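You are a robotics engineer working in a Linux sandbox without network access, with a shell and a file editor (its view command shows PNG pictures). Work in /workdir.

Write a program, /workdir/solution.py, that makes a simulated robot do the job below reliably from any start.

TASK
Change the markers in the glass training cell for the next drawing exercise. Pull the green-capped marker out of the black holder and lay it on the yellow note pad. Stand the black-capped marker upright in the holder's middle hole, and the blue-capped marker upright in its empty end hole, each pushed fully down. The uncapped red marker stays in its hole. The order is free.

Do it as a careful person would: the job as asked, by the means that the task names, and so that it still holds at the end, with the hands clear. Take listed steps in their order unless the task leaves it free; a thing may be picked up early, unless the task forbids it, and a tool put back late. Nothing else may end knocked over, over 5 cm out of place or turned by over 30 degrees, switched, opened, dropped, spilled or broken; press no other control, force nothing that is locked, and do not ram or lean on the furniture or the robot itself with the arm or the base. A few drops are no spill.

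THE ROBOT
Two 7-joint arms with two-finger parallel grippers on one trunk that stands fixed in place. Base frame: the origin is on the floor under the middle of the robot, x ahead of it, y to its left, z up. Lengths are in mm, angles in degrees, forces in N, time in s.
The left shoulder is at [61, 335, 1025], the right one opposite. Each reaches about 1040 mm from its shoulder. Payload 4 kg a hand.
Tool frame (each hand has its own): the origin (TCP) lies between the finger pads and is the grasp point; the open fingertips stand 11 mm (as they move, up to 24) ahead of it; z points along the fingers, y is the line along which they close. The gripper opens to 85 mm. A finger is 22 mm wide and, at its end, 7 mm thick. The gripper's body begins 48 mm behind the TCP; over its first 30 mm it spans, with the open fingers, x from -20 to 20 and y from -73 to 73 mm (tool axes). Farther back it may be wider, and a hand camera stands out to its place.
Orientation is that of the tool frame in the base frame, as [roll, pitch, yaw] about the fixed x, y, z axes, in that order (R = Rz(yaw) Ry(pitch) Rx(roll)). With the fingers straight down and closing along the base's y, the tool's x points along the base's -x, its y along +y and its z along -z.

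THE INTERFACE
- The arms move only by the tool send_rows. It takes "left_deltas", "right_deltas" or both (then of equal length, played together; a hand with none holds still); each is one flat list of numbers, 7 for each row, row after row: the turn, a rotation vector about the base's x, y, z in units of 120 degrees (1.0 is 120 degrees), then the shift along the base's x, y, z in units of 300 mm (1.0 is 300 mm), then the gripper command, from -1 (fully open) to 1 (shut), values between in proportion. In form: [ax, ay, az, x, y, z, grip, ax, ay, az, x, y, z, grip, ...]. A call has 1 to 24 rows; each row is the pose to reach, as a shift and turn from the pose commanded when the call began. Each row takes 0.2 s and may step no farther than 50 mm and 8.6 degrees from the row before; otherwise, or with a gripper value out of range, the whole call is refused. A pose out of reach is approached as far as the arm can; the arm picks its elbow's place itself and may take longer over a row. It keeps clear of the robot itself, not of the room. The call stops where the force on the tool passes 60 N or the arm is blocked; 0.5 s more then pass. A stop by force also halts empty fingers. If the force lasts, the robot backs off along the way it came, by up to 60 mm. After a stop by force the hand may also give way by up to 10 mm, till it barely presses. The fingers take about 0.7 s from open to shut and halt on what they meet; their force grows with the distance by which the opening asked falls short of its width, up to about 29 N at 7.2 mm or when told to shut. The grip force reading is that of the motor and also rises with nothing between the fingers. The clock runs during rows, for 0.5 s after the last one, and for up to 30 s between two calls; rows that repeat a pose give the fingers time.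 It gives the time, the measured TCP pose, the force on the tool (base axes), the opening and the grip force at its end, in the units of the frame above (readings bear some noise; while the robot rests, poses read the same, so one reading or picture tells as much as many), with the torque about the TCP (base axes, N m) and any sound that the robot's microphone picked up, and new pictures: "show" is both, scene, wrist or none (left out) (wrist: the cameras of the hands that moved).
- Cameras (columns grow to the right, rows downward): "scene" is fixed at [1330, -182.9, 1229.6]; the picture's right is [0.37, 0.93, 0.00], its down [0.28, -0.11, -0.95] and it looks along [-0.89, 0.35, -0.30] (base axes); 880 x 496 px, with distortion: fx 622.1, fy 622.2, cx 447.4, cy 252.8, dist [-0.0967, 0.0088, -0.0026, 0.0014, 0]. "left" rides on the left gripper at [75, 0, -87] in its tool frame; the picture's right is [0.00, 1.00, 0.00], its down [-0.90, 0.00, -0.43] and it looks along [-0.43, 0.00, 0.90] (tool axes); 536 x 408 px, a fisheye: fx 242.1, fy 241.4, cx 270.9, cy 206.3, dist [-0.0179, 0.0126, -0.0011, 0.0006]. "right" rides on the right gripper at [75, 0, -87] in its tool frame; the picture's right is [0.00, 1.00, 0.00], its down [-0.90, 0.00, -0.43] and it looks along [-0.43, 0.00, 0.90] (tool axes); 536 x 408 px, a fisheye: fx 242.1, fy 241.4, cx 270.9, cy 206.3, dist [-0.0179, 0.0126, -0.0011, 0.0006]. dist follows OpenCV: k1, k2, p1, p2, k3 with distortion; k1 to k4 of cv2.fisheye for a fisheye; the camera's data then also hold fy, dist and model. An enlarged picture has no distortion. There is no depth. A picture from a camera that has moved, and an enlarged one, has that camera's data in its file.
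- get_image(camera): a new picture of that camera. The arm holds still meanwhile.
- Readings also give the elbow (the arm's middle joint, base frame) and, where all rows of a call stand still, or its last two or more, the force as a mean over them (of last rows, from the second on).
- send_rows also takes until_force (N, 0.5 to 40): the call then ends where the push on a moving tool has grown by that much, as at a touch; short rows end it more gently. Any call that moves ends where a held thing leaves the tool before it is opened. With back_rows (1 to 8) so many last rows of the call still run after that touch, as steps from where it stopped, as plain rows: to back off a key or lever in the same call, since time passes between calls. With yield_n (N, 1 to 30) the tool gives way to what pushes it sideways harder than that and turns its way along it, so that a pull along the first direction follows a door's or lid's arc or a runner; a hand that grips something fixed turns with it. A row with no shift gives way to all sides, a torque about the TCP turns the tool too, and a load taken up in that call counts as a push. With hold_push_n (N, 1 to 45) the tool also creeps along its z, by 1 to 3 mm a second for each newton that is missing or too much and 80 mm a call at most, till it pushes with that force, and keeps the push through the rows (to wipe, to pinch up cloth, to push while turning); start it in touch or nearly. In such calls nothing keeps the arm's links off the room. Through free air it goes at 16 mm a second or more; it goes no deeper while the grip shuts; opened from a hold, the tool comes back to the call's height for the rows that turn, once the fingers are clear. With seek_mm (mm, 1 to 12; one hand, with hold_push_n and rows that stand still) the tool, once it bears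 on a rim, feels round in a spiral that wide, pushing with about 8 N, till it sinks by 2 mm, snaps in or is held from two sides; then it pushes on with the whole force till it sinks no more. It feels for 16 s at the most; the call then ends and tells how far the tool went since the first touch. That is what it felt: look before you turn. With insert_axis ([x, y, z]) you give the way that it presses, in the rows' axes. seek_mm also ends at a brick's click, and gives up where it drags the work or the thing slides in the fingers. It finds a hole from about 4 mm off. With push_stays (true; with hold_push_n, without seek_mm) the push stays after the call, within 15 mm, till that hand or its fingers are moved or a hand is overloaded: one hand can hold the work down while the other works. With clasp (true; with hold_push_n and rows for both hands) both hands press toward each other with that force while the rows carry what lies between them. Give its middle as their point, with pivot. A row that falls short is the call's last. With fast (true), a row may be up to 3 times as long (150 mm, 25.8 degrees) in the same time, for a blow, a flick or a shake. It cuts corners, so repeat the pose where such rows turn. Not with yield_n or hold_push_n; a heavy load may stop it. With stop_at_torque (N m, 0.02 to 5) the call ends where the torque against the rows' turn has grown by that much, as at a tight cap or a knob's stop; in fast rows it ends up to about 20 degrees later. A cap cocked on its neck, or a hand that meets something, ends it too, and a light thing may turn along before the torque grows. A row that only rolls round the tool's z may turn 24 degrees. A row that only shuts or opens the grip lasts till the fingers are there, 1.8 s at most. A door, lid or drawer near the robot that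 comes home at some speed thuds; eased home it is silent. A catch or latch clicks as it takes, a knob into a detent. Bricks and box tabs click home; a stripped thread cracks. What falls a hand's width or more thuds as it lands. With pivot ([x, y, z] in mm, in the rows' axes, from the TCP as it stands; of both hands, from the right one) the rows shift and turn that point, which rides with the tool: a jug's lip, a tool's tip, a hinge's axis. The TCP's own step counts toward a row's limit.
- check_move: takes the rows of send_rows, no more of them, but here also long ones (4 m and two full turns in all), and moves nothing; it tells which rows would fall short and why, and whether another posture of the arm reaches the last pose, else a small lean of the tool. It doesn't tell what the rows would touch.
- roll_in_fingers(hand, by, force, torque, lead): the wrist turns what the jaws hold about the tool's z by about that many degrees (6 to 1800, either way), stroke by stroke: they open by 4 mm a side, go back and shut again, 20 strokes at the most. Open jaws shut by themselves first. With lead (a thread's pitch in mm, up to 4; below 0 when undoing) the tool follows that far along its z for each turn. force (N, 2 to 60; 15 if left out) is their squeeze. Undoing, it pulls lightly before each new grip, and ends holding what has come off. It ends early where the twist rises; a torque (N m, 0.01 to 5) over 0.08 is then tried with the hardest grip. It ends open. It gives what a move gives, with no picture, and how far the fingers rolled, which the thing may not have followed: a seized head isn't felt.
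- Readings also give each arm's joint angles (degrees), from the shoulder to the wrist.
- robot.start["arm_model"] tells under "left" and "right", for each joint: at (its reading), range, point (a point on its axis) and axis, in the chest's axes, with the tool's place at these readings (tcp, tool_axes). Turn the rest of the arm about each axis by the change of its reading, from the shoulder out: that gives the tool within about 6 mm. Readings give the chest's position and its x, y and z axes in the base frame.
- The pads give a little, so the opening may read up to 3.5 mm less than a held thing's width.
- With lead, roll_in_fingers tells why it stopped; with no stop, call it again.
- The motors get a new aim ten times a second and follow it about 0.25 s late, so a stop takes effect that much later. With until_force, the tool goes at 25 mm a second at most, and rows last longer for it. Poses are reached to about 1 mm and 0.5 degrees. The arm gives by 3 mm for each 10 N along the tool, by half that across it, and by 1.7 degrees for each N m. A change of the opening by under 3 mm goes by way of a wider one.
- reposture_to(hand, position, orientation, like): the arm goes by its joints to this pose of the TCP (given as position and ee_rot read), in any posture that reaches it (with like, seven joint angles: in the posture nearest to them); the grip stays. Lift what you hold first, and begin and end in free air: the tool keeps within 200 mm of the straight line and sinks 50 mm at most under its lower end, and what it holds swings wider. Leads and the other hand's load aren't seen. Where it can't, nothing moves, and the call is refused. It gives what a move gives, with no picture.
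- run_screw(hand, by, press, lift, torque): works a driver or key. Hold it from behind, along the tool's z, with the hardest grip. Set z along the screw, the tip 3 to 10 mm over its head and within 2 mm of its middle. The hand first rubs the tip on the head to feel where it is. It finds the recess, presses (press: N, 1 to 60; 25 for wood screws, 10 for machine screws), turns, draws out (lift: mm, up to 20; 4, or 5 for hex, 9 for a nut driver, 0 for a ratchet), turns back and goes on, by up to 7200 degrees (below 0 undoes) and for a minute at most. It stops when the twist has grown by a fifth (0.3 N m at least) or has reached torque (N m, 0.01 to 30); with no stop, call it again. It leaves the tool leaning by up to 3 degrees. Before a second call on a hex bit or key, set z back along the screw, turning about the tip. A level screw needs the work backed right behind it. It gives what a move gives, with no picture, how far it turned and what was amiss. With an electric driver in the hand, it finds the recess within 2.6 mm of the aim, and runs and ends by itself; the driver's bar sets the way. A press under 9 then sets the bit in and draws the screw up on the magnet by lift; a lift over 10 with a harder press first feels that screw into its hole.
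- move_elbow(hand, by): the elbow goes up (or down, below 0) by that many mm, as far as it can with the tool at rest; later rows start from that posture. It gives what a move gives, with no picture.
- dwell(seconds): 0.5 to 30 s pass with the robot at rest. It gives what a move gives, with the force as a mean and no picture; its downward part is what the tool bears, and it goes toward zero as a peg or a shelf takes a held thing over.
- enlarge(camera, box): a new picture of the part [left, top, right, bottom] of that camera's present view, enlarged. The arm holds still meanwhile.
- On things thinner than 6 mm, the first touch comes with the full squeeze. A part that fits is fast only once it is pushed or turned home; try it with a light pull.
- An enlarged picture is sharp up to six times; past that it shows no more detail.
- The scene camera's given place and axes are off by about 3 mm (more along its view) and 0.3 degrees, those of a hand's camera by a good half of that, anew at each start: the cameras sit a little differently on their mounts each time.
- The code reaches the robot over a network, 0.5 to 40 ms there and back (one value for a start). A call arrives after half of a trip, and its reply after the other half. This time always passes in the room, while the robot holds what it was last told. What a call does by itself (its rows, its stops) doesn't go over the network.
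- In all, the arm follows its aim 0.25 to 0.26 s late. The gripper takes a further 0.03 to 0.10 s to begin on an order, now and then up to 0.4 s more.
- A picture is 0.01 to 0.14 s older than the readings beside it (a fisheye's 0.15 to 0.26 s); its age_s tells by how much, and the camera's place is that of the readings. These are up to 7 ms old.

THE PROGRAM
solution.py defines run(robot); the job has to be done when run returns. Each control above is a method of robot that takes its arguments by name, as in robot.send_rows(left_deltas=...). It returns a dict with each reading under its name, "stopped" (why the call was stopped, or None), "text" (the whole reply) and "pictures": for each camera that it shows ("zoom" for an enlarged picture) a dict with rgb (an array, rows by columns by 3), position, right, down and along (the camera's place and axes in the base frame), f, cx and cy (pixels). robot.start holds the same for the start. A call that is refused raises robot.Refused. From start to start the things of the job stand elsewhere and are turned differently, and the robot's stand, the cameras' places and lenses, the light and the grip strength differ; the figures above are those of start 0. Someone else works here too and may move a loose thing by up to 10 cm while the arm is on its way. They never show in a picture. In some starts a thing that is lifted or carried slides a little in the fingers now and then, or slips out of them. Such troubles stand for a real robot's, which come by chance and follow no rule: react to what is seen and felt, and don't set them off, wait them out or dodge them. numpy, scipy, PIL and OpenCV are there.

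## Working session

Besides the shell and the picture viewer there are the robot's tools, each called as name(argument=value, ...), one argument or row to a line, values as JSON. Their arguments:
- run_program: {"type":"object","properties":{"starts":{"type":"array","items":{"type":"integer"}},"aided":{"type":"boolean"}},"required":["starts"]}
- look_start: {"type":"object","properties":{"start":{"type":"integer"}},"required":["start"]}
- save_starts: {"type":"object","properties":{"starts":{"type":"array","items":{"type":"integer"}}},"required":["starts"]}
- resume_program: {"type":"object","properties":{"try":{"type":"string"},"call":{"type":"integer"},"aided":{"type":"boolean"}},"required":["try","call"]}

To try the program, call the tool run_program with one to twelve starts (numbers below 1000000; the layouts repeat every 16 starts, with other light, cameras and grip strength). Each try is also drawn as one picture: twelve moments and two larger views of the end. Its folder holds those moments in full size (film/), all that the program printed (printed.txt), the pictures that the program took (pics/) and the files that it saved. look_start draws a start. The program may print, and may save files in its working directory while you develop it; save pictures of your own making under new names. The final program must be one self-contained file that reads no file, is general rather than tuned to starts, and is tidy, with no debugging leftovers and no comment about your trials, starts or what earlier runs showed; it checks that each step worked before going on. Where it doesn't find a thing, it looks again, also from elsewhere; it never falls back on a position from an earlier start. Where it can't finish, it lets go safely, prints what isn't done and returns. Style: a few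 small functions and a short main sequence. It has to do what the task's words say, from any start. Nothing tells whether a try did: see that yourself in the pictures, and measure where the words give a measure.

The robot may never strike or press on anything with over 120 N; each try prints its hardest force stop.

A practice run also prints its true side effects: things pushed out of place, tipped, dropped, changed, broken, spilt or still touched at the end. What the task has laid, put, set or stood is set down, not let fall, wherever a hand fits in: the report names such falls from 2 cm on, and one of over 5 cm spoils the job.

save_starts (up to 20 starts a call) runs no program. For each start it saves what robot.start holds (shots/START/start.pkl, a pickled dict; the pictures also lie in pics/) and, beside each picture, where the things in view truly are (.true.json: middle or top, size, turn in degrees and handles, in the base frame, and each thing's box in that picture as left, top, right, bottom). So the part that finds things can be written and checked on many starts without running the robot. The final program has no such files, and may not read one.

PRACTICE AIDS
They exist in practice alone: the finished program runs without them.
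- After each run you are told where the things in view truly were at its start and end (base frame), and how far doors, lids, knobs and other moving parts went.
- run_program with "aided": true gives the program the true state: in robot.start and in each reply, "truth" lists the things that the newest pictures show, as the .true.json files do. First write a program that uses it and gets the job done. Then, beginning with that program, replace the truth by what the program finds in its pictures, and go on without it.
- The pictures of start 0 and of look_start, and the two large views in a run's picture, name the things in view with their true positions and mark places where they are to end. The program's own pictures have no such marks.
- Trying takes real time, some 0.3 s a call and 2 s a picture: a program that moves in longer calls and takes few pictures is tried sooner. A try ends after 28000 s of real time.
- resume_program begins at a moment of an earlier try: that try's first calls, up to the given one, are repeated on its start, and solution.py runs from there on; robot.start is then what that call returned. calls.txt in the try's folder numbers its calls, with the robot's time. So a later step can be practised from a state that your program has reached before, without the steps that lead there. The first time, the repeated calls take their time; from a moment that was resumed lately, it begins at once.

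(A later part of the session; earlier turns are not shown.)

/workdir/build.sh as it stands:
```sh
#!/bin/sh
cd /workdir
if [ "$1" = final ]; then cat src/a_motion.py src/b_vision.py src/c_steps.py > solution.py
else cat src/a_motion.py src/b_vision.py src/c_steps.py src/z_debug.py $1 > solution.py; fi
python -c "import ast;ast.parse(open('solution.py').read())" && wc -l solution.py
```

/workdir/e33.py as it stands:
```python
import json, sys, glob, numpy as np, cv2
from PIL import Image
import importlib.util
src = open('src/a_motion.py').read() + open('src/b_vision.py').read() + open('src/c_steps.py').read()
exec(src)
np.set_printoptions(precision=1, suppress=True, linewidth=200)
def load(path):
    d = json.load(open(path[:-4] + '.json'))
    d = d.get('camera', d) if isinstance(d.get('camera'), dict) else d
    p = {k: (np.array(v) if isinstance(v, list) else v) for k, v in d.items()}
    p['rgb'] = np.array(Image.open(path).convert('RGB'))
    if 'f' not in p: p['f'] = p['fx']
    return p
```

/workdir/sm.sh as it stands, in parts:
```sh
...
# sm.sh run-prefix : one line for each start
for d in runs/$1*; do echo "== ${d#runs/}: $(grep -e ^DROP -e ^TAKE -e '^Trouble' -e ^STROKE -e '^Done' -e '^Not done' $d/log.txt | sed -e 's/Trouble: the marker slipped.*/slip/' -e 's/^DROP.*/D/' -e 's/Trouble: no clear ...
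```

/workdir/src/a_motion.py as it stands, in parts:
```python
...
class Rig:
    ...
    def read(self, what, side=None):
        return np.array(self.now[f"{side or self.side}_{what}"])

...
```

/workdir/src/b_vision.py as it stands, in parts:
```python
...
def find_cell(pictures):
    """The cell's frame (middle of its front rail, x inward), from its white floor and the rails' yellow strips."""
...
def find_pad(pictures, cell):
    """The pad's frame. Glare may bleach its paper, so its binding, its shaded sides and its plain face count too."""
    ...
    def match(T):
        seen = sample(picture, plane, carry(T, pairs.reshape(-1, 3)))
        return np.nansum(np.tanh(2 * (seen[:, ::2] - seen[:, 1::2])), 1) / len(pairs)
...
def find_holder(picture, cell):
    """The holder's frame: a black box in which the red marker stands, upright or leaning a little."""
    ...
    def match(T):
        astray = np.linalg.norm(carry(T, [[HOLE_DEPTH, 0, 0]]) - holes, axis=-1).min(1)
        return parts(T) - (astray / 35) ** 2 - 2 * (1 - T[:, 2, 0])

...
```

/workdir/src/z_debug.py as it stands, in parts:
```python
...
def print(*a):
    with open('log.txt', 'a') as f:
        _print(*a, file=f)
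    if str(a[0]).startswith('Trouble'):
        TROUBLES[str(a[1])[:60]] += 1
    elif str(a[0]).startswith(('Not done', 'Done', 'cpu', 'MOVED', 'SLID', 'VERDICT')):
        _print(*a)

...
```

run_program(
  starts=[256,258,261,263,266,268],
  aided=true,
)

```text
start 256: the program ran to its end; ended at 463 s after 245 calls; force stops 0; side effects: none; picture: runs/035_start256/film.png
truly, at the start (base frame, mm): green marker middle [739.0, 281.0, 943.0], turned 180.0 degrees; note pad middle [695.0, -80.0, 850.0], turned 108.0 degrees; black marker middle [672.0, 255.0, 851.0], turned 159.0 degrees; black marker holder second hole top [778.0, 281.0, 877.0], turned -179.0 degrees; blue marker middle [766.0, 122.0, 851.0], turned -90.0 degrees; black marker holder third hole top [739.0, 281.0, 877.0], turned -179.0 degrees; cell door middle [251.0, 401.0, 1227.0], turned to 105.0 degrees (shut 0.0, open 110.0); marker cap middle [739.0, 281.0, 999.0], turned 180.0 degrees; marker cap middle [655.0, 202.0, 852.0], turned 159.0 degrees
truly, at the end (base frame, mm): green marker middle [703.0, -79.0, 859.0], turned -102.0 degrees; note pad middle [695.0, -81.0, 850.0], turned 108.0 degrees; black marker middle [777.0, 281.0, 943.0], turned -112.0 degrees; black marker holder second hole top [775.0, 282.0, 877.0], turned -179.0 degrees; blue marker middle [736.0, 282.0, 943.0], turned -55.0 degrees; black marker holder third hole top [737.0, 282.0, 877.0], turned -179.0 degrees; cell door middle [251.0, 401.0, 1227.0], turned to 105.0 degrees (shut 0.0, open 110.0)
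truly, parts that move: cell door turns from 0 (shut) to 110 (open) degrees: 105 at the start, 105 to 105 on the way, 105 at the end; toy car wheel turns from 0 (shut) to 360 (open) degrees: 0 at the start, 0 to 0 on the way, 0 at the end; toy car wheel turns from 0 (shut) to 360 (open) degrees: 0 at the start, 0 to 0 on the way, 0 at the end; toy car wheel turns from 0 (shut) to 360 (open) degrees: 0 at the start, 0 to 0 on the way, 0 at the end; controller main switch turns from 0 (shut) to 90 (open) degrees: 90 at the start, 90 to 90 on the way, 90 at the end; toy car wheel turns from 0 (shut) to 360 (open) degrees: 0 at the start, 0 to 0 on the way, 0 at the end; cell door handle turns from 0 (shut) to 90 (open) degrees: 0 at the start, 0 to 0 on the way, 0 at the end
Done.
VERDICT tilt black 0.0 blue 0.0 green-pad [8. 2. 9.]
cpu 73 {'the marker slipped out of the fingers': 1}

start 258: the program ran to its end; ended at 426 s after 227 calls; force stops 0; side effects: none; picture: runs/035_start258/film.png
truly, at the start (base frame, mm): green marker middle [689.0, 281.0, 943.0], turned -180.0 degrees; note pad middle [709.0, -132.0, 848.0], turned 129.0 degrees; black marker middle [622.0, 256.0, 851.0], turned 159.0 degrees; black marker holder second hole top [728.0, 282.0, 877.0], turned -179.0 degrees; blue marker middle [716.0, 122.0, 851.0], turned -90.0 degrees; black marker holder third hole top [689.0, 281.0, 877.0], turned -179.0 degrees; cell door middle [201.0, 401.0, 1227.0], turned to 105.0 degrees (shut 0.0, open 110.0); marker cap middle [689.0, 281.0, 999.0], turned -180.0 degrees; marker cap middle [605.0, 202.0, 852.0], turned 159.0 degrees
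truly, at the end (base frame, mm): green marker middle [715.0, -127.0, 857.0], turned -80.0 degrees; note pad middle [709.0, -132.0, 848.0], turned 129.0 degrees; black marker middle [725.0, 278.0, 943.0], turned -113.0 degrees; black marker holder second hole top [726.0, 279.0, 877.0], turned -178.0 degrees; blue marker middle [689.0, 279.0, 943.0], turned -101.0 degrees; black marker holder third hole top [688.0, 278.0, 877.0], turned -178.0 degrees; cell door middle [201.0, 401.0, 1227.0], turned to 105.0 degrees (shut 0.0, open 110.0)
truly, parts that move: cell door turns from 0 (shut) to 110 (open) degrees: 105 at the start, 105 to 105 on the way, 105 at the end; toy car wheel turns from 0 (shut) to 360 (open) degrees: 0 at the start, 0 to 0 on the way, 0 at the end; toy car wheel turns from 0 (shut) to 360 (open) degrees: 0 at the start, 0 to 0 on the way, 0 at the end; toy car wheel turns from 0 (shut) to 360 (open) degrees: 0 at the start, 0 to 0 on the way, 0 at the end; controller main switch turns from 0 (shut) to 90 (open) degrees: 90 at the start, 90 to 90 on the way, 90 at the end; toy car wheel turns from 0 (shut) to 360 (open) degrees: 0 at the start, 0 to 0 on the way, 0 at the end
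Done.
VERDICT tilt black 0.0 blue 0.0 green-pad [6. 5. 9.]
cpu 67 {}

start 261: the program ran to its end; ended at 1272 s after 613 calls; force stops 0; side effects: none; picture: runs/035_start261/film.png
truly, at the start (base frame, mm): green marker middle [739.0, 331.0, 943.0], turned -180.0 degrees; note pad middle [648.0, -39.0, 850.0], turned 56.0 degrees; black marker middle [672.0, 306.0, 851.0], turned 159.0 degrees; black marker holder second hole top [778.0, 332.0, 877.0], turned -179.0 degrees; blue marker middle [766.0, 172.0, 851.0], turned -90.0 degrees; black marker holder third hole top [739.0, 331.0, 877.0], turned -179.0 degrees; cell door middle [251.0, 451.0, 1227.0], turned to 105.0 degrees (shut 0.0, open 110.0); marker cap middle [739.0, 331.0, 999.0], turned -180.0 degrees; marker cap middle [655.0, 252.0, 852.0], turned 159.0 degrees
truly, at the end (base frame, mm): green marker middle [653.0, -40.0, 859.0], turned -155.0 degrees; note pad middle [648.0, -39.0, 850.0], turned 56.0 degrees; black marker middle [772.0, 337.0, 943.0], turned -111.0 degrees; black marker holder second hole top [777.0, 331.0, 877.0], turned -178.0 degrees; blue marker middle [739.0, 330.0, 943.0], turned -102.0 degrees; black marker holder third hole top [739.0, 330.0, 877.0], turned -178.0 degrees; cell door middle [251.0, 451.0, 1227.0], turned to 105.0 degrees (shut 0.0, open 110.0)
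truly, parts that move: cell door turns from 0 (shut) to 110 (open) degrees: 105 at the start, 105 to 105 on the way, 105 at the end; toy car wheel turns from 0 (shut) to 360 (open) degrees: 0 at the start, 0 to 0 on the way, 0 at the end; controller main switch turns from 0 (shut) to 90 (open) degrees: 90 at the start, 90 to 90 on the way, 90 at the end; toy car wheel turns from 0 (shut) to 360 (open) degrees: 0 at the start, 0 to 0 on the way, 0 at the end; toy car wheel turns from 0 (shut) to 360 (open) degrees: 0 at the start, 0 to 0 on the way, 0 at the end; toy car wheel turns from 0 (shut) to 360 (open) degrees: 0 at the start, 0 to 0 on the way, 0 at the end
Not done: the black marker.
VERDICT tilt black 7.9 blue 0.0 green-pad [ 5. -1.  9.]
cpu 348 {'the marker slipped out of the fingers': 5, 'no grip reaches the black marker': 17}

start 263: the program ran to its end; ended at 411 s after 219 calls; force stops 0; side effects: none; picture: runs/035_start263/film.png
truly, at the start (base frame, mm): green marker middle [689.0, 281.0, 943.0], turned -180.0 degrees; note pad middle [598.0, -81.0, 850.0], turned 118.0 degrees; black marker middle [622.0, 256.0, 851.0], turned 159.0 degrees; black marker holder second hole top [728.0, 282.0, 877.0], turned -179.0 degrees; blue marker middle [716.0, 122.0, 851.0], turned -90.0 degrees; black marker holder third hole top [689.0, 281.0, 877.0], turned -179.0 degrees; cell door middle [201.0, 401.0, 1227.0], turned to 105.0 degrees (shut 0.0, open 110.0); marker cap middle [689.0, 281.0, 999.0], turned -180.0 degrees; cell door handle middle [-65.0, 518.0, 1170.0], turned to 0.0 degrees (shut 0.0, open 90.0)
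truly, at the end (base frame, mm): green marker middle [608.0, -85.0, 859.0], turned -90.0 degrees; note pad middle [598.0, -81.0, 850.0], turned 118.0 degrees; black marker middle [725.0, 282.0, 943.0], turned -110.0 degrees; black marker holder second hole top [727.0, 281.0, 877.0], turned -179.0 degrees; blue marker middle [690.0, 282.0, 943.0], turned -105.0 degrees; black marker holder third hole top [688.0, 280.0, 877.0], turned -179.0 degrees; cell door middle [201.0, 401.0, 1227.0], turned to 105.0 degrees (shut 0.0, open 110.0); cell door handle middle [-65.0, 518.0, 1170.0], turned to 0.0 degrees (shut 0.0, open 90.0)
truly, parts that move: cell door turns from 0 (shut) to 110 (open) degrees: 105 at the start, 105 to 105 on the way, 105 at the end; cell door handle turns from 0 (shut) to 90 (open) degrees: 0 at the start, 0 to 0 on the way, 0 at the end; toy car wheel turns from 0 (shut) to 360 (open) degrees: 0 at the start, 0 to 0 on the way, 0 at the end; controller main switch turns from 0 (shut) to 90 (open) degrees: 90 at the start, 90 to 90 on the way, 90 at the end; toy car wheel turns from 0 (shut) to 360 (open) degrees: 0 at the start, 0 to 0 on the way, 0 at the end; toy car wheel turns from 0 (shut) to 360 (open) degrees: 0 at the start, 0 to 0 on the way, 0 at the end; toy car wheel turns from 0 (shut) to 360 (open) degrees: 0 at the start, 0 to 0 on the way, 0 at the end
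Done.
VERDICT tilt black 0.0 blue 0.0 green-pad [10. -4.  9.]
cpu 69 {}

start 266: the program ran to its end; ended at 376 s after 192 calls; force stops 0; side effects: none; picture: runs/035_start266/film.png
truly, at the start (base frame, mm): green marker middle [686.0, -288.0, 943.0], turned 135.0 degrees; note pad middle [427.0, -479.0, 850.0], turned 73.0 degrees; black marker middle [621.0, -259.0, 851.0], turned 114.0 degrees; black marker holder second hole top [714.0, -315.0, 877.0], turned 136.0 degrees; blue marker middle [593.0, -420.0, 851.0], turned -135.0 degrees; black marker holder third hole top [686.0, -288.0, 877.0], turned 136.0 degrees; cell door middle [426.0, 141.0, 1227.0], turned to 105.0 degrees (shut 0.0, open 110.0); marker cap middle [686.0, -288.0, 999.0], turned 135.0 degrees; marker cap middle [571.0, -285.0, 852.0], turned 114.0 degrees; marker cap middle [634.0, -458.0, 852.0], turned -135.0 degrees
truly, at the end (base frame, mm): green marker middle [420.0, -481.0, 859.0], turned 104.0 degrees; note pad middle [427.0, -478.0, 850.0], turned 73.0 degrees; black marker middle [712.0, -314.0, 943.0], turned -127.0 degrees; blue marker middle [684.0, -288.0, 943.0], turned -111.0 degrees; black marker holder third hole top [686.0, -288.0, 877.0], turned 136.0 degrees; cell door middle [426.0, 141.0, 1227.0], turned to 105.0 degrees (shut 0.0, open 110.0); cell door handle middle [320.0, 412.0, 1170.0], turned to 0.0 degrees (shut 0.0, open 90.0)
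truly, parts that move: cell door turns from 0 (shut) to 110 (open) degrees: 105 at the start, 105 to 105 on the way, 105 at the end; cell door handle turns from 0 (shut) to 90 (open) degrees: 0 at the start, 0 to 0 on the way, 0 at the end; toy car wheel turns from 0 (shut) to 360 (open) degrees: 0 at the start, 0 to 0 on the way, 0 at the end
Done.
VERDICT tilt black 0.0 blue 0.0 green-pad [-7. -3.  9.]
cpu 50 {}

start 268: the program ran to its end; ended at 319 s after 156 calls; force stops 0; side effects: none; picture: runs/035_start268/film.png
truly, at the start (base frame, mm): green marker middle [689.0, 331.0, 943.0], turned 180.0 degrees; note pad middle [627.0, 8.0, 850.0], turned 142.0 degrees; black marker middle [622.0, 305.0, 851.0], turned 159.0 degrees; black marker holder second hole top [728.0, 332.0, 877.0], turned -179.0 degrees; blue marker middle [716.0, 172.0, 851.0], turned -90.0 degrees; black marker holder third hole top [689.0, 331.0, 877.0], turned -179.0 degrees; cell door middle [201.0, 451.0, 1227.0], turned to 105.0 degrees (shut 0.0, open 110.0); marker cap middle [605.0, 252.0, 852.0], turned 159.0 degrees; marker cap middle [689.0, 331.0, 999.0], turned 180.0 degrees
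truly, at the end (base frame, mm): green marker middle [627.0, 6.0, 859.0], turned 169.0 degrees; note pad middle [627.0, 8.0, 850.0], turned 142.0 degrees; black marker middle [727.0, 331.0, 943.0], turned -113.0 degrees; black marker holder second hole top [729.0, 331.0, 877.0], turned -179.0 degrees; blue marker middle [692.0, 331.0, 943.0], turned -99.0 degrees; black marker holder third hole top [690.0, 331.0, 877.0], turned -179.0 degrees; cell door middle [201.0, 451.0, 1227.0], turned to 105.0 degrees (shut 0.0, open 110.0)
truly, parts that move: cell door turns from 0 (shut) to 110 (open) degrees: 105 at the start, 105 to 105 on the way, 105 at the end; toy car wheel turns from 0 (shut) to 360 (open) degrees: 0 at the start, 0 to 0 on the way, 0 at the end; toy car wheel turns from 0 (shut) to 360 (open) degrees: 0 at the start, 0 to 0 on the way, 0 at the end; toy car wheel turns from 0 (shut) to 360 (open) degrees: 0 at the start, 0 to 0 on the way, 0 at the end
Done.
VERDICT tilt black 0.0 blue 0.0 green-pad [ 0. -2.  9.]
cpu 53 {}
```

```bash
cd /workdir && for s in 256 258 261 263 266 268; do echo == $s; grep -e '^TILT' -e '^LEANS .' -e 'straighten/push_home/move' -e '^TAKE b' -e Trouble runs/035_start$s/log.txt | sed -e 's/.*straighten.*/STRAIGHTENED/' | uniq | head -26 | tr '\n' '|' | cut -c1-1100; echo; done
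```

```text
== 256
TAKE black 20 @72|TILT black 154|LEANS black true 9.6 seen 11.7;|TAKE blue -15 @72|LEANS black true 9.6 seen 11.6;|TAKE black 20 @72|STRAIGHTENED|LEANS black true 0.0 seen 3.1;|TAKE blue 20 @72|Trouble: the marker slipped out of the fingers|LEANS black true 0.0 seen 4.2;|TAKE blue 20 @72|TILT blue 17|LEANS black true 0.0 seen 2.5; blue true 7.2 seen 10.0;|TAKE blue 20 @72|STRAIGHTENED|LEANS black true 0.0 seen 3.3; blue true 0.0 seen 2.4;|

== 258
TAKE black 30 @72|TILT black 5|LEANS black true 6.2 seen 8.0;|TAKE blue -15 @72|LEANS black true 6.2 seen 8.6;|TAKE blue 20 @72|TILT blue 234|LEANS black true 7.2 seen 9.3; blue true 9.5 seen 8.0;|TAKE black 40 @132|STRAIGHTENED|LEANS black true 0.0 seen 1.2; blue true 11.6 seen 10.8;|TAKE blue 20 @72|STRAIGHTENED|LEANS black true 0.0 seen 3.3; blue true 0.0 seen 3.9;|

== 261
Trouble: the marker slipped out of the fingers|TAKE black 20 @72|TILT black 128|LEANS black true 6.5 seen 9.4;|TAKE blue -15 @72|Trouble: the marker slipped out of the fingers|LEANS black true 6.5 seen 7.9;|TAKE blue 0 @72|TILT blue 48|LEANS black true 6.5 seen 9.6; blue true 6.5 seen 9.4;|Trouble: no grip reaches the black marker|LEANS black true 6.5 seen 9.7; blue true 6.5 seen 9.4;|Trouble: no grip reaches the black marker|LEANS black true 6.5 seen 9.3; blue true 6.5 seen 8.7;|Trouble: no grip reaches the black marker|LEANS black true 6.5 seen 8.9; blue true 6.5 seen 9.1;|Trouble: no grip reaches the black marker|LEANS black true 6.5 seen 8.9; blue true 6.5 seen 8.7;|Trouble: no grip reaches the black marker|LEANS black true 6.5 seen 9.2; blue true 6.5 seen 8.9;|Trouble: no grip reaches the black marker|LEANS black true 6.5 seen 9.0; blue true 6.5 seen 8.9;|Trouble: no grip reaches the black marker|LEANS black true 6.5 seen 8.8; blue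 true 6.5 seen 8.8;|Trouble: no grip reaches the black marker|LEANS black true 6.5 seen 8.6; blue true 6.5 seen 8.9;|

== 263
TAKE black 30 @72|TILT black 33|LEANS black true 7.3 seen 10.9;|TAKE blue -15 @72|LEANS black true 7.3 seen 11.4;|TAKE blue 20 @72|TILT blue 274|LEANS black true 7.9 seen 11.2; blue true 7.4 seen 5.4;|TAKE black 40 @132|STRAIGHTENED|LEANS black true 0.0 seen 2.2; blue true 11.6 seen 10.4;|TAKE blue 20 @72|STRAIGHTENED|LEANS black true 0.0 seen 3.5; blue true 0.0 seen 4.0;|

== 266
TAKE black 20 @72|TILT black 319|LEANS black true 5.8 seen 7.0;|TAKE blue 10 @72|TILT blue 16|LEANS black true 7.7 seen 8.2; blue true 11.3 seen 11.9;|TAKE black 20 @72|STRAIGHTENED|LEANS black true 0.0 seen 4.0; blue true 11.3 seen 13.6;|TAKE blue 30 @72|STRAIGHTENED|LEANS black true 0.0 seen 0.2; blue true 0.0 seen 0.7;|

== 268
TAKE black 20 @72|TILT black 355|LEANS black true 7.1 seen 9.2;|TAKE blue 0 @72|TILT blue 206|LEANS black true 7.1 seen 9.7; blue true 7.7 seen 7.5;|TAKE black 20 @132|STRAIGHTENED|LEANS black true 0.0 seen 2.2; blue true 7.7 seen 7.4;|TAKE blue 20 @72|STRAIGHTENED|LEANS black true 0.0 seen 2.1; blue true 0.0 seen 2.9;|
```

```bash
cd /workdir && ./build.sh final && cp solution.py old/final_036.py && cp -r src old/src_036 && awk 'length>120' solution.py | wc -l && diff old/final_032.py solution.py | grep -c '^[<>]'; grep -c STRAIGHT runs/035_start*/log.txt >/dev/null; for s in 256 258 261 263 266 268; do grep -c 'straighten/push_home/move' runs/035_start$s/log.txt; done | tr '\n' ' '
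```

```text
828 solution.py
0
56
2 2 1 2 2 2 
```

run_program(
  starts=[4002,4003,4004,4005,4006,4007,4008,4009,4010,4011,4012,4013],
)

```text
start 4002: the program ran to its end; ended at 387 s after 198 calls; force stops 0; side effects: none; picture: runs/036_start4002/film.png
truly, at the start (base frame, mm): green marker middle [689.0, 281.0, 943.0], turned -180.0 degrees; note pad middle [709.0, -132.0, 848.0], turned 129.0 degrees; black marker middle [622.0, 256.0, 851.0], turned 159.0 degrees; black marker holder second hole top [728.0, 282.0, 877.0], turned -179.0 degrees; blue marker middle [716.0, 122.0, 851.0], turned -90.0 degrees; black marker holder third hole top [689.0, 281.0, 877.0], turned -179.0 degrees; cell door middle [201.0, 401.0, 1227.0], turned to 105.0 degrees (shut 0.0, open 110.0); marker cap middle [689.0, 281.0, 999.0], turned -180.0 degrees; marker cap middle [605.0, 202.0, 852.0], turned 159.0 degrees
truly, at the end (base frame, mm): green marker middle [713.0, -131.0, 857.0], turned -80.0 degrees; note pad middle [708.0, -133.0, 848.0], turned 129.0 degrees; black marker middle [729.0, 283.0, 943.0], turned -113.0 degrees; black marker holder second hole top [728.0, 282.0, 877.0], turned -179.0 degrees; blue marker middle [689.0, 282.0, 943.0], turned -7.0 degrees; black marker holder third hole top [689.0, 281.0, 877.0], turned -179.0 degrees; cell door middle [201.0, 401.0, 1227.0], turned to 105.0 degrees (shut 0.0, open 110.0)
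truly, parts that move: cell door turns from 0 (shut) to 110 (open) degrees: 105 at the start, 105 to 105 on the way, 105 at the end; toy car wheel turns from 0 (shut) to 360 (open) degrees: 0 at the start, 0 to 0 on the way, 0 at the end; toy car wheel turns from 0 (shut) to 360 (open) degrees: 0 at the start, 0 to 0 on the way, 0 at the end; toy car wheel turns from 0 (shut) to 360 (open) degrees: 0 at the start, 0 to 0 on the way, 0 at the end; controller main switch turns from 0 (shut) to 90 (open) degrees: 90 at the start, 90 to 90 on the way, 90 at the end
Trouble: the marker slipped out of the fingers
Trouble: the marker slipped out of the fingers
Trouble: the marker slipped out of the fingers
Done.

start 4003: the program ran to its end; ended at 319 s after 164 calls; force stops 0; side effects: none; picture: runs/036_start4003/film.png
truly, at the start (base frame, mm): green marker middle [739.0, 381.0, 943.0], turned 180.0 degrees; note pad middle [667.0, 35.0, 850.0], turned 75.0 degrees; black marker middle [672.0, 355.0, 851.0], turned 159.0 degrees; black marker holder second hole top [778.0, 381.0, 877.0], turned -179.0 degrees; blue marker middle [766.0, 222.0, 851.0], turned -90.0 degrees; black marker holder third hole top [739.0, 381.0, 877.0], turned -179.0 degrees; cell door middle [251.0, 501.0, 1227.0], turned to 105.0 degrees (shut 0.0, open 110.0); cell door handle middle [-15.0, 618.0, 1170.0], turned to 0.0 degrees (shut 0.0, open 90.0)
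truly, at the end (base frame, mm): green marker middle [675.0, 31.0, 859.0], turned -134.0 degrees; note pad middle [667.0, 35.0, 850.0], turned 75.0 degrees; black marker middle [777.0, 383.0, 943.0], turned -100.0 degrees; black marker holder second hole top [779.0, 382.0, 877.0], turned -179.0 degrees; blue marker middle [740.0, 382.0, 943.0], turned 113.0 degrees; black marker holder third hole top [740.0, 381.0, 877.0], turned -179.0 degrees; cell door middle [251.0, 501.0, 1227.0], turned to 105.0 degrees (shut 0.0, open 110.0)
truly, parts that move: cell door turns from 0 (shut) to 110 (open) degrees: 105 at the start, 105 to 105 on the way, 105 at the end; cell door handle turns from 0 (shut) to 90 (open) degrees: 0 at the start, 0 to 0 on the way, 0 at the end; toy car wheel turns from 0 (shut) to 360 (open) degrees: 0 at the start, 0 to 0 on the way, 0 at the end; toy car wheel turns from 0 (shut) to 360 (open) degrees: 0 at the start, 0 to 0 on the way, 0 at the end; toy car wheel turns from 0 (shut) to 360 (open) degrees: 0 at the start, 0 to 0 on the way, 0 at the end; toy car wheel turns from 0 (shut) to 360 (open) degrees: 0 at the start, 0 to 0 on the way, 0 at the end
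Trouble: the marker slipped out of the fingers
Trouble: the marker slipped out of the fingers
Done.

start 4004: the program ran to its end; ended at 301 s after 146 calls; force stops 0; side effects: none; picture: runs/036_start4004/film.png
truly, at the start (base frame, mm): green marker middle [739.0, 331.0, 943.0], turned 180.0 degrees; note pad middle [624.0, -21.0, 850.0], turned 19.0 degrees; black marker middle [672.0, 305.0, 851.0], turned 159.0 degrees; black marker holder second hole top [778.0, 331.0, 877.0], turned -179.0 degrees; blue marker middle [766.0, 172.0, 851.0], turned -90.0 degrees; black marker holder third hole top [739.0, 331.0, 877.0], turned -179.0 degrees; cell door middle [251.0, 451.0, 1227.0], turned to 105.0 degrees (shut 0.0, open 110.0); marker cap middle [739.0, 331.0, 999.0], turned 180.0 degrees; marker cap middle [655.0, 252.0, 852.0], turned 159.0 degrees
truly, at the end (base frame, mm): green marker middle [628.0, -26.0, 859.0], turned -160.0 degrees; note pad middle [623.0, -22.0, 850.0], turned 19.0 degrees; black marker middle [778.0, 331.0, 943.0], turned -117.0 degrees; black marker holder second hole top [778.0, 331.0, 877.0], turned -179.0 degrees; blue marker middle [741.0, 331.0, 943.0], turned -120.0 degrees; black marker holder third hole top [739.0, 331.0, 877.0], turned -179.0 degrees; cell door middle [251.0, 451.0, 1227.0], turned to 105.0 degrees (shut 0.0, open 110.0); cell door handle middle [-15.0, 568.0, 1170.0], turned to 0.0 degrees (shut 0.0, open 90.0)
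truly, parts that move: cell door turns from 0 (shut) to 110 (open) degrees: 105 at the start, 105 to 105 on the way, 105 at the end; toy car wheel turns from 0 (shut) to 360 (open) degrees: 0 at the start, 0 to 0 on the way, 0 at the end; toy car wheel turns from 0 (shut) to 360 (open) degrees: 0 at the start, 0 to 0 on the way, 0 at the end; toy car wheel turns from 0 (shut) to 360 (open) degrees: 0 at the start, 0 to 0 on the way, 0 at the end; toy car wheel turns from 0 (shut) to 360 (open) degrees: 0 at the start, 0 to 0 on the way, 0 at the end; controller main switch turns from 0 (shut) to 90 (open) degrees: 90 at the start, 90 to 90 on the way, 90 at the end; cell door handle turns from 0 (shut) to 90 (open) degrees: 0 at the start, 0 to 0 on the way, 0 at the end
Done.

start 4005: the program ran to its end; ended at 307 s after 161 calls; force stops 0; side effects: none; picture: runs/036_start4005/film.png
truly, at the start (base frame, mm): green marker middle [739.0, 331.0, 943.0], turned 180.0 degrees; note pad middle [648.0, -39.0, 850.0], turned 56.0 degrees; black marker middle [672.0, 305.0, 851.0], turned 159.0 degrees; black marker holder second hole top [778.0, 331.0, 877.0], turned -179.0 degrees; blue marker middle [766.0, 172.0, 851.0], turned -90.0 degrees; black marker holder third hole top [739.0, 331.0, 877.0], turned -179.0 degrees; cell door middle [251.0, 451.0, 1227.0], turned to 105.0 degrees (shut 0.0, open 110.0); marker cap middle [739.0, 331.0, 999.0], turned 180.0 degrees; cell door handle middle [-15.0, 568.0, 1170.0], turned to 0.0 degrees (shut 0.0, open 90.0)
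truly, at the end (base frame, mm): green marker middle [647.0, -46.0, 859.0], turned -139.0 degrees; note pad middle [648.0, -39.0, 850.0], turned 56.0 degrees; black marker middle [777.0, 330.0, 943.0], turned -114.0 degrees; black marker holder second hole top [778.0, 331.0, 877.0], turned -179.0 degrees; blue marker middle [738.0, 331.0, 943.0], turned -113.0 degrees; black marker holder third hole top [739.0, 331.0, 877.0], turned -179.0 degrees; cell door middle [251.0, 451.0, 1227.0], turned to 105.0 degrees (shut 0.0, open 110.0)
truly, parts that move: cell door turns from 0 (shut) to 110 (open) degrees: 105 at the start, 105 to 105 on the way, 105 at the end; cell door handle turns from 0 (shut) to 90 (open) degrees: 0 at the start, 0 to 0 on the way, 0 at the end; toy car wheel turns from 0 (shut) to 360 (open) degrees: 0 at the start, 0 to 0 on the way, 0 at the end; toy car wheel turns from 0 (shut) to 360 (open) degrees: 0 at the start, 0 to 0 on the way, 0 at the end; toy car wheel turns from 0 (shut) to 360 (open) degrees: 0 at the start, 0 to 0 on the way, 0 at the end; controller main switch turns from 0 (shut) to 90 (open) degrees: 90 at the start, 90 to 90 on the way, 90 at the end; toy car wheel turns from 0 (shut) to 360 (open) degrees: 0 at the start, 0 to 0 on the way, 0 at the end
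Done.

start 4006: the program ran to its end; ended at 309 s after 160 calls; force stops 0; side effects: none; picture: runs/036_start4006/film.png
truly, at the start (base frame, mm): green marker middle [739.0, 281.0, 943.0], turned 180.0 degrees; note pad middle [655.0, -132.0, 850.0], turned -121.0 degrees; black marker middle [672.0, 255.0, 851.0], turned 159.0 degrees; black marker holder second hole top [778.0, 281.0, 877.0], turned -179.0 degrees; blue marker middle [766.0, 122.0, 851.0], turned -90.0 degrees; black marker holder third hole top [739.0, 281.0, 877.0], turned -179.0 degrees; cell door middle [251.0, 401.0, 1227.0], turned to 105.0 degrees (shut 0.0, open 110.0); cell door handle middle [-15.0, 518.0, 1170.0], turned to 0.0 degrees (shut 0.0, open 90.0); marker cap middle [655.0, 202.0, 852.0], turned 159.0 degrees
truly, at the end (base frame, mm): green marker middle [654.0, -136.0, 859.0], turned -147.0 degrees; note pad middle [655.0, -132.0, 850.0], turned -121.0 degrees; black marker middle [775.0, 279.0, 943.0], turned -111.0 degrees; black marker holder second hole top [776.0, 281.0, 877.0], turned -179.0 degrees; blue marker middle [736.0, 281.0, 943.0], turned -114.0 degrees; black marker holder third hole top [738.0, 280.0, 877.0], turned -179.0 degrees; cell door middle [251.0, 401.0, 1227.0], turned to 105.0 degrees (shut 0.0, open 110.0); cell door handle middle [-15.0, 518.0, 1170.0], turned to 0.0 degrees (shut 0.0, open 90.0)
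truly, parts that move: cell door turns from 0 (shut) to 110 (open) degrees: 105 at the start, 105 to 105 on the way, 105 at the end; cell door handle turns from 0 (shut) to 90 (open) degrees: 0 at the start, 0 to 0 on the way, 0 at the end; toy car wheel turns from 0 (shut) to 360 (open) degrees: 0 at the start, 0 to 0 on the way, 0 at the end; controller main switch turns from 0 (shut) to 90 (open) degrees: 90 at the start, 90 to 90 on the way, 90 at the end; toy car wheel turns from 0 (shut) to 360 (open) degrees: 0 at the start, 0 to 0 on the way, 0 at the end; toy car wheel turns from 0 (shut) to 360 (open) degrees: 0 at the start, 0 to 0 on the way, 0 at the end
Done.

start 4007: the program ran to its end; ended at 316 s after 162 calls; force stops 0; side effects: none; picture: runs/036_start4007/film.png
truly, at the start (base frame, mm): green marker middle [689.0, 281.0, 943.0], turned -180.0 degrees; note pad middle [598.0, -81.0, 850.0], turned 118.0 degrees; black marker middle [622.0, 256.0, 851.0], turned 159.0 degrees; black marker holder second hole top [728.0, 282.0, 877.0], turned -179.0 degrees; blue marker middle [716.0, 122.0, 851.0], turned -90.0 degrees; black marker holder third hole top [689.0, 281.0, 877.0], turned -179.0 degrees; cell door middle [201.0, 401.0, 1227.0], turned to 105.0 degrees (shut 0.0, open 110.0); cell door handle middle [-65.0, 518.0, 1170.0], turned to 0.0 degrees (shut 0.0, open 90.0); marker cap middle [689.0, 281.0, 999.0], turned -180.0 degrees; marker cap middle [605.0, 202.0, 852.0], turned 159.0 degrees
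truly, at the end (base frame, mm): green marker middle [603.0, -80.0, 859.0], turned -90.0 degrees; note pad middle [598.0, -81.0, 850.0], turned 118.0 degrees; black marker middle [728.0, 281.0, 943.0], turned -116.0 degrees; black marker holder second hole top [728.0, 282.0, 877.0], turned -179.0 degrees; blue marker middle [688.0, 281.0, 943.0], turned -94.0 degrees; black marker holder third hole top [689.0, 281.0, 877.0], turned -179.0 degrees; cell door middle [201.0, 401.0, 1227.0], turned to 105.0 degrees (shut 0.0, open 110.0); cell door handle middle [-65.0, 518.0, 1170.0], turned to 0.0 degrees (shut 0.0, open 90.0)
truly, parts that move: cell door turns from 0 (shut) to 110 (open) degrees: 105 at the start, 105 to 105 on the way, 105 at the end; cell door handle turns from 0 (shut) to 90 (open) degrees: 0 at the start, 0 to 0 on the way, 0 at the end; toy car wheel turns from 0 (shut) to 360 (open) degrees: 0 at the start, 0 to 0 on the way, 0 at the end; controller main switch turns from 0 (shut) to 90 (open) degrees: 90 at the start, 90 to 90 on the way, 90 at the end; toy car wheel turns from 0 (shut) to 360 (open) degrees: 0 at the start, 0 to 0 on the way, 0 at the end; toy car wheel turns from 0 (shut) to 360 (open) degrees: 0 at the start, 0 to 0 on the way, 0 at the end; toy car wheel turns from 0 (shut) to 360 (open) degrees: 0 at the start, 0 to 0 on the way, 0 at the end
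Done.

start 4008: the program ran to its end; ended at 278 s after 137 calls; force stops 0; side effects: none; picture: runs/036_start4008/film.png
truly, at the start (base frame, mm): green marker middle [739.0, 281.0, 943.0], turned 180.0 degrees; note pad middle [783.0, -95.0, 848.0], turned -171.0 degrees; black marker middle [672.0, 255.0, 851.0], turned 159.0 degrees; black marker holder second hole top [778.0, 281.0, 877.0], turned -179.0 degrees; blue marker middle [766.0, 122.0, 851.0], turned -90.0 degrees; black marker holder third hole top [739.0, 281.0, 877.0], turned -179.0 degrees; cell door middle [251.0, 401.0, 1227.0], turned to 105.0 degrees (shut 0.0, open 110.0); cell door handle middle [-15.0, 518.0, 1170.0], turned to 0.0 degrees (shut 0.0, open 90.0); marker cap middle [655.0, 202.0, 852.0], turned 159.0 degrees
truly, at the end (base frame, mm): green marker middle [788.0, -100.0, 857.0], turned -143.0 degrees; note pad middle [782.0, -96.0, 848.0], turned -172.0 degrees; black marker middle [778.0, 281.0, 943.0], turned -115.0 degrees; black marker holder second hole top [778.0, 281.0, 877.0], turned -179.0 degrees; blue marker middle [739.0, 281.0, 943.0], turned -99.0 degrees; black marker holder third hole top [739.0, 281.0, 877.0], turned -179.0 degrees; cell door middle [251.0, 401.0, 1227.0], turned to 105.0 degrees (shut 0.0, open 110.0); cell door handle middle [-15.0, 518.0, 1170.0], turned to 0.0 degrees (shut 0.0, open 90.0)
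truly, parts that move: cell door turns from 0 (shut) to 110 (open) degrees: 105 at the start, 105 to 105 on the way, 105 at the end; cell door handle turns from 0 (shut) to 90 (open) degrees: 0 at the start, 0 to 0 on the way, 0 at the end; toy car wheel turns from 0 (shut) to 360 (open) degrees: 0 at the start, 0 to 0 on the way, 0 at the end; toy car wheel turns from 0 (shut) to 360 (open) degrees: 0 at the start, 0 to 0 on the way, 0 at the end; toy car wheel turns from 0 (shut) to 360 (open) degrees: 0 at the start, 0 to 0 on the way, 0 at the end; controller main switch turns from 0 (shut) to 90 (open) degrees: 90 at the start, 90 to 90 on the way, 90 at the end
Done.

start 4009: the program ran to its end; ended at 145 s after 80 calls; force stops 0; side effects: none; picture: runs/036_start4009/film.png
truly, at the start (base frame, mm): green marker middle [739.0, 281.0, 943.0], turned 180.0 degrees; note pad middle [632.0, -90.0, 850.0], turned 103.0 degrees; black marker middle [672.0, 255.0, 851.0], turned 159.0 degrees; black marker holder second hole top [778.0, 281.0, 877.0], turned -179.0 degrees; blue marker middle [766.0, 122.0, 851.0], turned -90.0 degrees; black marker holder third hole top [739.0, 281.0, 877.0], turned -179.0 degrees; cell door middle [251.0, 401.0, 1227.0], turned to 105.0 degrees (shut 0.0, open 110.0); cell door handle middle [-15.0, 518.0, 1170.0], turned to 0.0 degrees (shut 0.0, open 90.0); marker cap middle [655.0, 202.0, 852.0], turned 159.0 degrees
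truly, at the end (base frame, mm): green marker middle [637.0, -90.0, 859.0], turned -91.0 degrees; note pad middle [633.0, -90.0, 850.0], turned 103.0 degrees; black marker middle [672.0, 255.0, 851.0], turned 159.0 degrees; black marker holder second hole top [778.0, 281.0, 877.0], turned -179.0 degrees; blue marker middle [766.0, 122.0, 851.0], turned -90.0 degrees; black marker holder third hole top [739.0, 280.0, 877.0], turned -179.0 degrees; cell door middle [251.0, 401.0, 1227.0], turned to 105.0 degrees (shut 0.0, open 110.0)
truly, parts that move: cell door turns from 0 (shut) to 110 (open) degrees: 105 at the start, 105 to 105 on the way, 105 at the end; cell door handle turns from 0 (shut) to 90 (open) degrees: 0 at the start, 0 to 0 on the way, 0 at the end; toy car wheel turns from 0 (shut) to 360 (open) degrees: 0 at the start, 0 to 0 on the way, 0 at the end; toy car wheel turns from 0 (shut) to 360 (open) degrees: 0 at the start, 0 to 0 on the way, 0 at the end; toy car wheel turns from 0 (shut) to 360 (open) degrees: 0 at the start, 0 to 0 on the way, 0 at the end
Not done: the green and the black and the blue marker.

start 4010: the program ran to its end; ended at 253 s after 126 calls; force stops 0; side effects: none; picture: runs/036_start4010/film.png
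truly, at the start (base frame, mm): green marker middle [686.0, -288.0, 943.0], turned 135.0 degrees; note pad middle [427.0, -479.0, 850.0], turned 73.0 degrees; black marker middle [621.0, -259.0, 851.0], turned 114.0 degrees; black marker holder second hole top [714.0, -315.0, 877.0], turned 136.0 degrees; blue marker middle [593.0, -420.0, 851.0], turned -135.0 degrees; black marker holder third hole top [686.0, -288.0, 877.0], turned 136.0 degrees; cell door middle [426.0, 141.0, 1227.0], turned to 105.0 degrees (shut 0.0, open 110.0); marker cap middle [634.0, -458.0, 852.0], turned -135.0 degrees; marker cap middle [686.0, -288.0, 999.0], turned 135.0 degrees; peg middle [599.0, -690.0, 863.0], turned 135.0 degrees; marker cap middle [571.0, -285.0, 852.0], turned 114.0 degrees; peg middle [563.0, -738.0, 863.0], turned 135.0 degrees; red marker middle [741.0, -342.0, 943.0], turned 135.0 degrees; peg middle [647.0, -726.0, 863.0], turned 135.0 degrees
truly, at the end (base frame, mm): green marker middle [429.0, -482.0, 859.0], turned 103.0 degrees; note pad middle [427.0, -479.0, 850.0], turned 73.0 degrees; black marker middle [715.0, -314.0, 943.0], turned -131.0 degrees; black marker holder second hole top [715.0, -316.0, 877.0], turned 136.0 degrees; blue marker middle [689.0, -288.0, 943.0], turned -113.0 degrees; black marker holder third hole top [687.0, -290.0, 877.0], turned 136.0 degrees; cell door middle [426.0, 141.0, 1227.0], turned to 105.0 degrees (shut 0.0, open 110.0); cell door handle middle [320.0, 412.0, 1170.0], turned to 0.0 degrees (shut 0.0, open 90.0)
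truly, parts that move: cell door turns from 0 (shut) to 110 (open) degrees: 105 at the start, 105 to 105 on the way, 105 at the end; cell door handle turns from 0 (shut) to 90 (open) degrees: 0 at the start, 0 to 0 on the way, 0 at the end; toy car wheel turns from 0 (shut) to 360 (open) degrees: 0 at the start, 0 to 0 on the way, 0 at the end
Done.

start 4011: the program ran to its end; ended at 382 s after 195 calls; force stops 0; side effects: none; picture: runs/036_start4011/film.png
truly, at the start (base frame, mm): green marker middle [739.0, 281.0, 943.0], turned 180.0 degrees; note pad middle [764.0, 19.0, 848.0], turned 90.0 degrees; black marker middle [672.0, 255.0, 851.0], turned 159.0 degrees; black marker holder second hole top [778.0, 281.0, 877.0], turned -179.0 degrees; blue marker middle [766.0, 122.0, 851.0], turned -90.0 degrees; black marker holder third hole top [739.0, 281.0, 877.0], turned -179.0 degrees; cell door middle [251.0, 401.0, 1227.0], turned to 105.0 degrees (shut 0.0, open 110.0); cell door handle middle [-15.0, 518.0, 1170.0], turned to 0.0 degrees (shut 0.0, open 90.0); marker cap middle [655.0, 202.0, 852.0], turned 159.0 degrees
truly, at the end (base frame, mm): green marker middle [764.0, 19.0, 857.0], turned -86.0 degrees; note pad middle [764.0, 18.0, 848.0], turned 90.0 degrees; black marker middle [776.0, 281.0, 943.0], turned -114.0 degrees; black marker holder second hole top [778.0, 281.0, 877.0], turned -179.0 degrees; blue marker middle [737.0, 281.0, 943.0], turned 23.0 degrees; black marker holder third hole top [739.0, 281.0, 877.0], turned -179.0 degrees; cell door middle [251.0, 401.0, 1227.0], turned to 105.0 degrees (shut 0.0, open 110.0)
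truly, parts that move: cell door turns from 0 (shut) to 110 (open) degrees: 105 at the start, 105 to 105 on the way, 105 at the end; cell door handle turns from 0 (shut) to 90 (open) degrees: 0 at the start, 0 to 0 on the way, 0 at the end; toy car wheel turns from 0 (shut) to 360 (open) degrees: 0 at the start, 0 to 0 on the way, 0 at the end; toy car wheel turns from 0 (shut) to 360 (open) degrees: 0 at the start, 0 to 0 on the way, 0 at the end; toy car wheel turns from 0 (shut) to 360 (open) degrees: 0 at the start, 0 to 0 on the way, 0 at the end; controller main switch turns from 0 (shut) to 90 (open) degrees: 90 at the start, 90 to 90 on the way, 90 at the end
Trouble: the marker slipped out of the fingers
Trouble: the marker slipped out of the fingers
Done.

start 4012: the program ran to its end; ended at 229 s after 112 calls; force stops 0; side effects: none; picture: runs/036_start4012/film.png
truly, at the start (base frame, mm): green marker middle [689.0, 331.0, 943.0], turned 180.0 degrees; note pad middle [627.0, 8.0, 850.0], turned 142.0 degrees; black marker middle [622.0, 305.0, 851.0], turned 159.0 degrees; blue marker middle [716.0, 172.0, 851.0], turned -90.0 degrees; black marker holder third hole top [689.0, 331.0, 877.0], turned -179.0 degrees; cell door middle [201.0, 451.0, 1227.0], turned to 105.0 degrees (shut 0.0, open 110.0); marker cap middle [605.0, 252.0, 852.0], turned 159.0 degrees; marker cap middle [689.0, 331.0, 999.0], turned 180.0 degrees
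truly, at the end (base frame, mm): green marker middle [627.0, 2.0, 859.0], turned 172.0 degrees; note pad middle [627.0, 8.0, 850.0], turned 142.0 degrees; black marker middle [729.0, 331.0, 943.0], turned -117.0 degrees; black marker holder second hole top [728.0, 332.0, 877.0], turned -179.0 degrees; blue marker middle [690.0, 333.0, 943.0], turned -97.0 degrees; black marker holder third hole top [689.0, 331.0, 877.0], turned -179.0 degrees; cell door middle [201.0, 451.0, 1227.0], turned to 105.0 degrees (shut 0.0, open 110.0)
truly, parts that move: cell door turns from 0 (shut) to 110 (open) degrees: 105 at the start, 105 to 105 on the way, 105 at the end; toy car wheel turns from 0 (shut) to 360 (open) degrees: 0 at the start, 0 to 0 on the way, 0 at the end; toy car wheel turns from 0 (shut) to 360 (open) degrees: 0 at the start, 0 to 0 on the way, 0 at the end; toy car wheel turns from 0 (shut) to 360 (open) degrees: 0 at the start, 0 to 0 on the way, 0 at the end; toy car wheel turns from 0 (shut) to 360 (open) degrees: 0 at the start, 0 to 0 on the way, 0 at the end
Done.

start 4013: the program ran to its end; ended at 325 s after 169 calls; force stops 0; side effects: none; picture: runs/036_start4013/film.png
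truly, at the start (base frame, mm): green marker middle [739.0, 381.0, 943.0], turned 180.0 degrees; note pad middle [755.0, 18.0, 848.0], turned -161.0 degrees; black marker middle [672.0, 355.0, 851.0], turned 159.0 degrees; blue marker middle [766.0, 222.0, 851.0], turned -90.0 degrees; cell door middle [251.0, 501.0, 1227.0], turned to 105.0 degrees (shut 0.0, open 110.0); cell door handle middle [-15.0, 618.0, 1170.0], turned to 0.0 degrees (shut 0.0, open 90.0)
truly, at the end (base frame, mm): green marker middle [756.0, 20.0, 857.0], turned -130.0 degrees; note pad middle [755.0, 18.0, 848.0], turned -161.0 degrees; black marker middle [777.0, 381.0, 943.0], turned -114.0 degrees; black marker holder second hole top [778.0, 381.0, 877.0], turned -179.0 degrees; blue marker middle [738.0, 381.0, 943.0], turned -98.0 degrees; black marker holder third hole top [739.0, 381.0, 877.0], turned -179.0 degrees; cell door middle [251.0, 501.0, 1227.0], turned to 105.0 degrees (shut 0.0, open 110.0)
truly, parts that move: cell door turns from 0 (shut) to 110 (open) degrees: 105 at the start, 105 to 105 on the way, 105 at the end; cell door handle turns from 0 (shut) to 90 (open) degrees: 0 at the start, 0 to 0 on the way, 0 at the end; toy car wheel turns from 0 (shut) to 360 (open) degrees: 0 at the start, 0 to 0 on the way, 0 at the end; toy car wheel turns from 0 (shut) to 360 (open) degrees: 0 at the start, 0 to 0 on the way, 0 at the end; toy car wheel turns from 0 (shut) to 360 (open) degrees: 0 at the start, 0 to 0 on the way, 0 at the end; controller main switch turns from 0 (shut) to 90 (open) degrees: 90 at the start, 90 to 90 on the way, 90 at the end; toy car wheel turns from 0 (shut) to 360 (open) degrees: 0 at the start, 0 to 0 on the way, 0 at the end
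Trouble: the marker slipped out of the fingers
Trouble: the marker slipped out of the fingers
Done.
```

```bash
cd /workdir && ls runs/036_start4009/pics | grep png | tr '\n' ' '; cat > e40.py <<'E'
exec(open('/workdir/e33.py').read())
import os
d='runs/036_start4009/pics/'
cell = find_cell([load(d+f'000_{n}.png') for n in ('scene','left','right')])
names = sorted(os.path.basename(f)[:-4] for f in glob.glob(d+'*.png'))[3:]
_fit = fit
LOG=[]
def fit(match, place, seeds, spread, least):
    T = _fit(match, place, seeds, spread, -9)
    LOG.append(0 if T is None else round(float(match(T[None])[0]),2))
    return T
pics=[]
for n in names:
    p = load(d+n+'.png')
    if n.endswith('scene'): pics=[p]; continue
    pics.append(p); LOG.clear()
    H = find_holder(p, cell); P = find_pad(pics, cell)
    print(n, 'holder', LOG, H[:2,3], 'pad', None if P is None else P[:2,3])
ims=[np.array(Image.open(d+n+'.png').convert('RGB').resize((536,408))) for n in names[-6:]]
Image.fromarray(np.vstack([np.hstack(ims[:3]),np.hstack(ims[3:])])).save('v4009.png')
E
python e40.py
```

```text
000_left.png 000_right.png 000_scene.png 017_scene.png 019_left.png 025_left.png 033_left.png 068_scene.png 070_left.png 076_left.png 082_left.png 088_left.png 094_left.png 019_left holder [0.9, 0.44] [790.6 278.5] pad None
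025_left holder [0.89, 0.43] [789.7 279.4] pad [631.4 -90.8]
033_left holder [0.94, 0.38] [788.2 279.7] pad [631.4 -90.8]
070_left holder [0.91, 0.46] [789.6 278.3] pad None
076_left holder [0.88, 0.44] [789.6 278.7] pad None
082_left holder [0.54, 0.09] [843.7 -46.2] pad None
088_left holder [0.9, 0.48] [790.5 279.9] pad None
094_left holder [0.93, 0.48] [790.9 278.8] pad None
```

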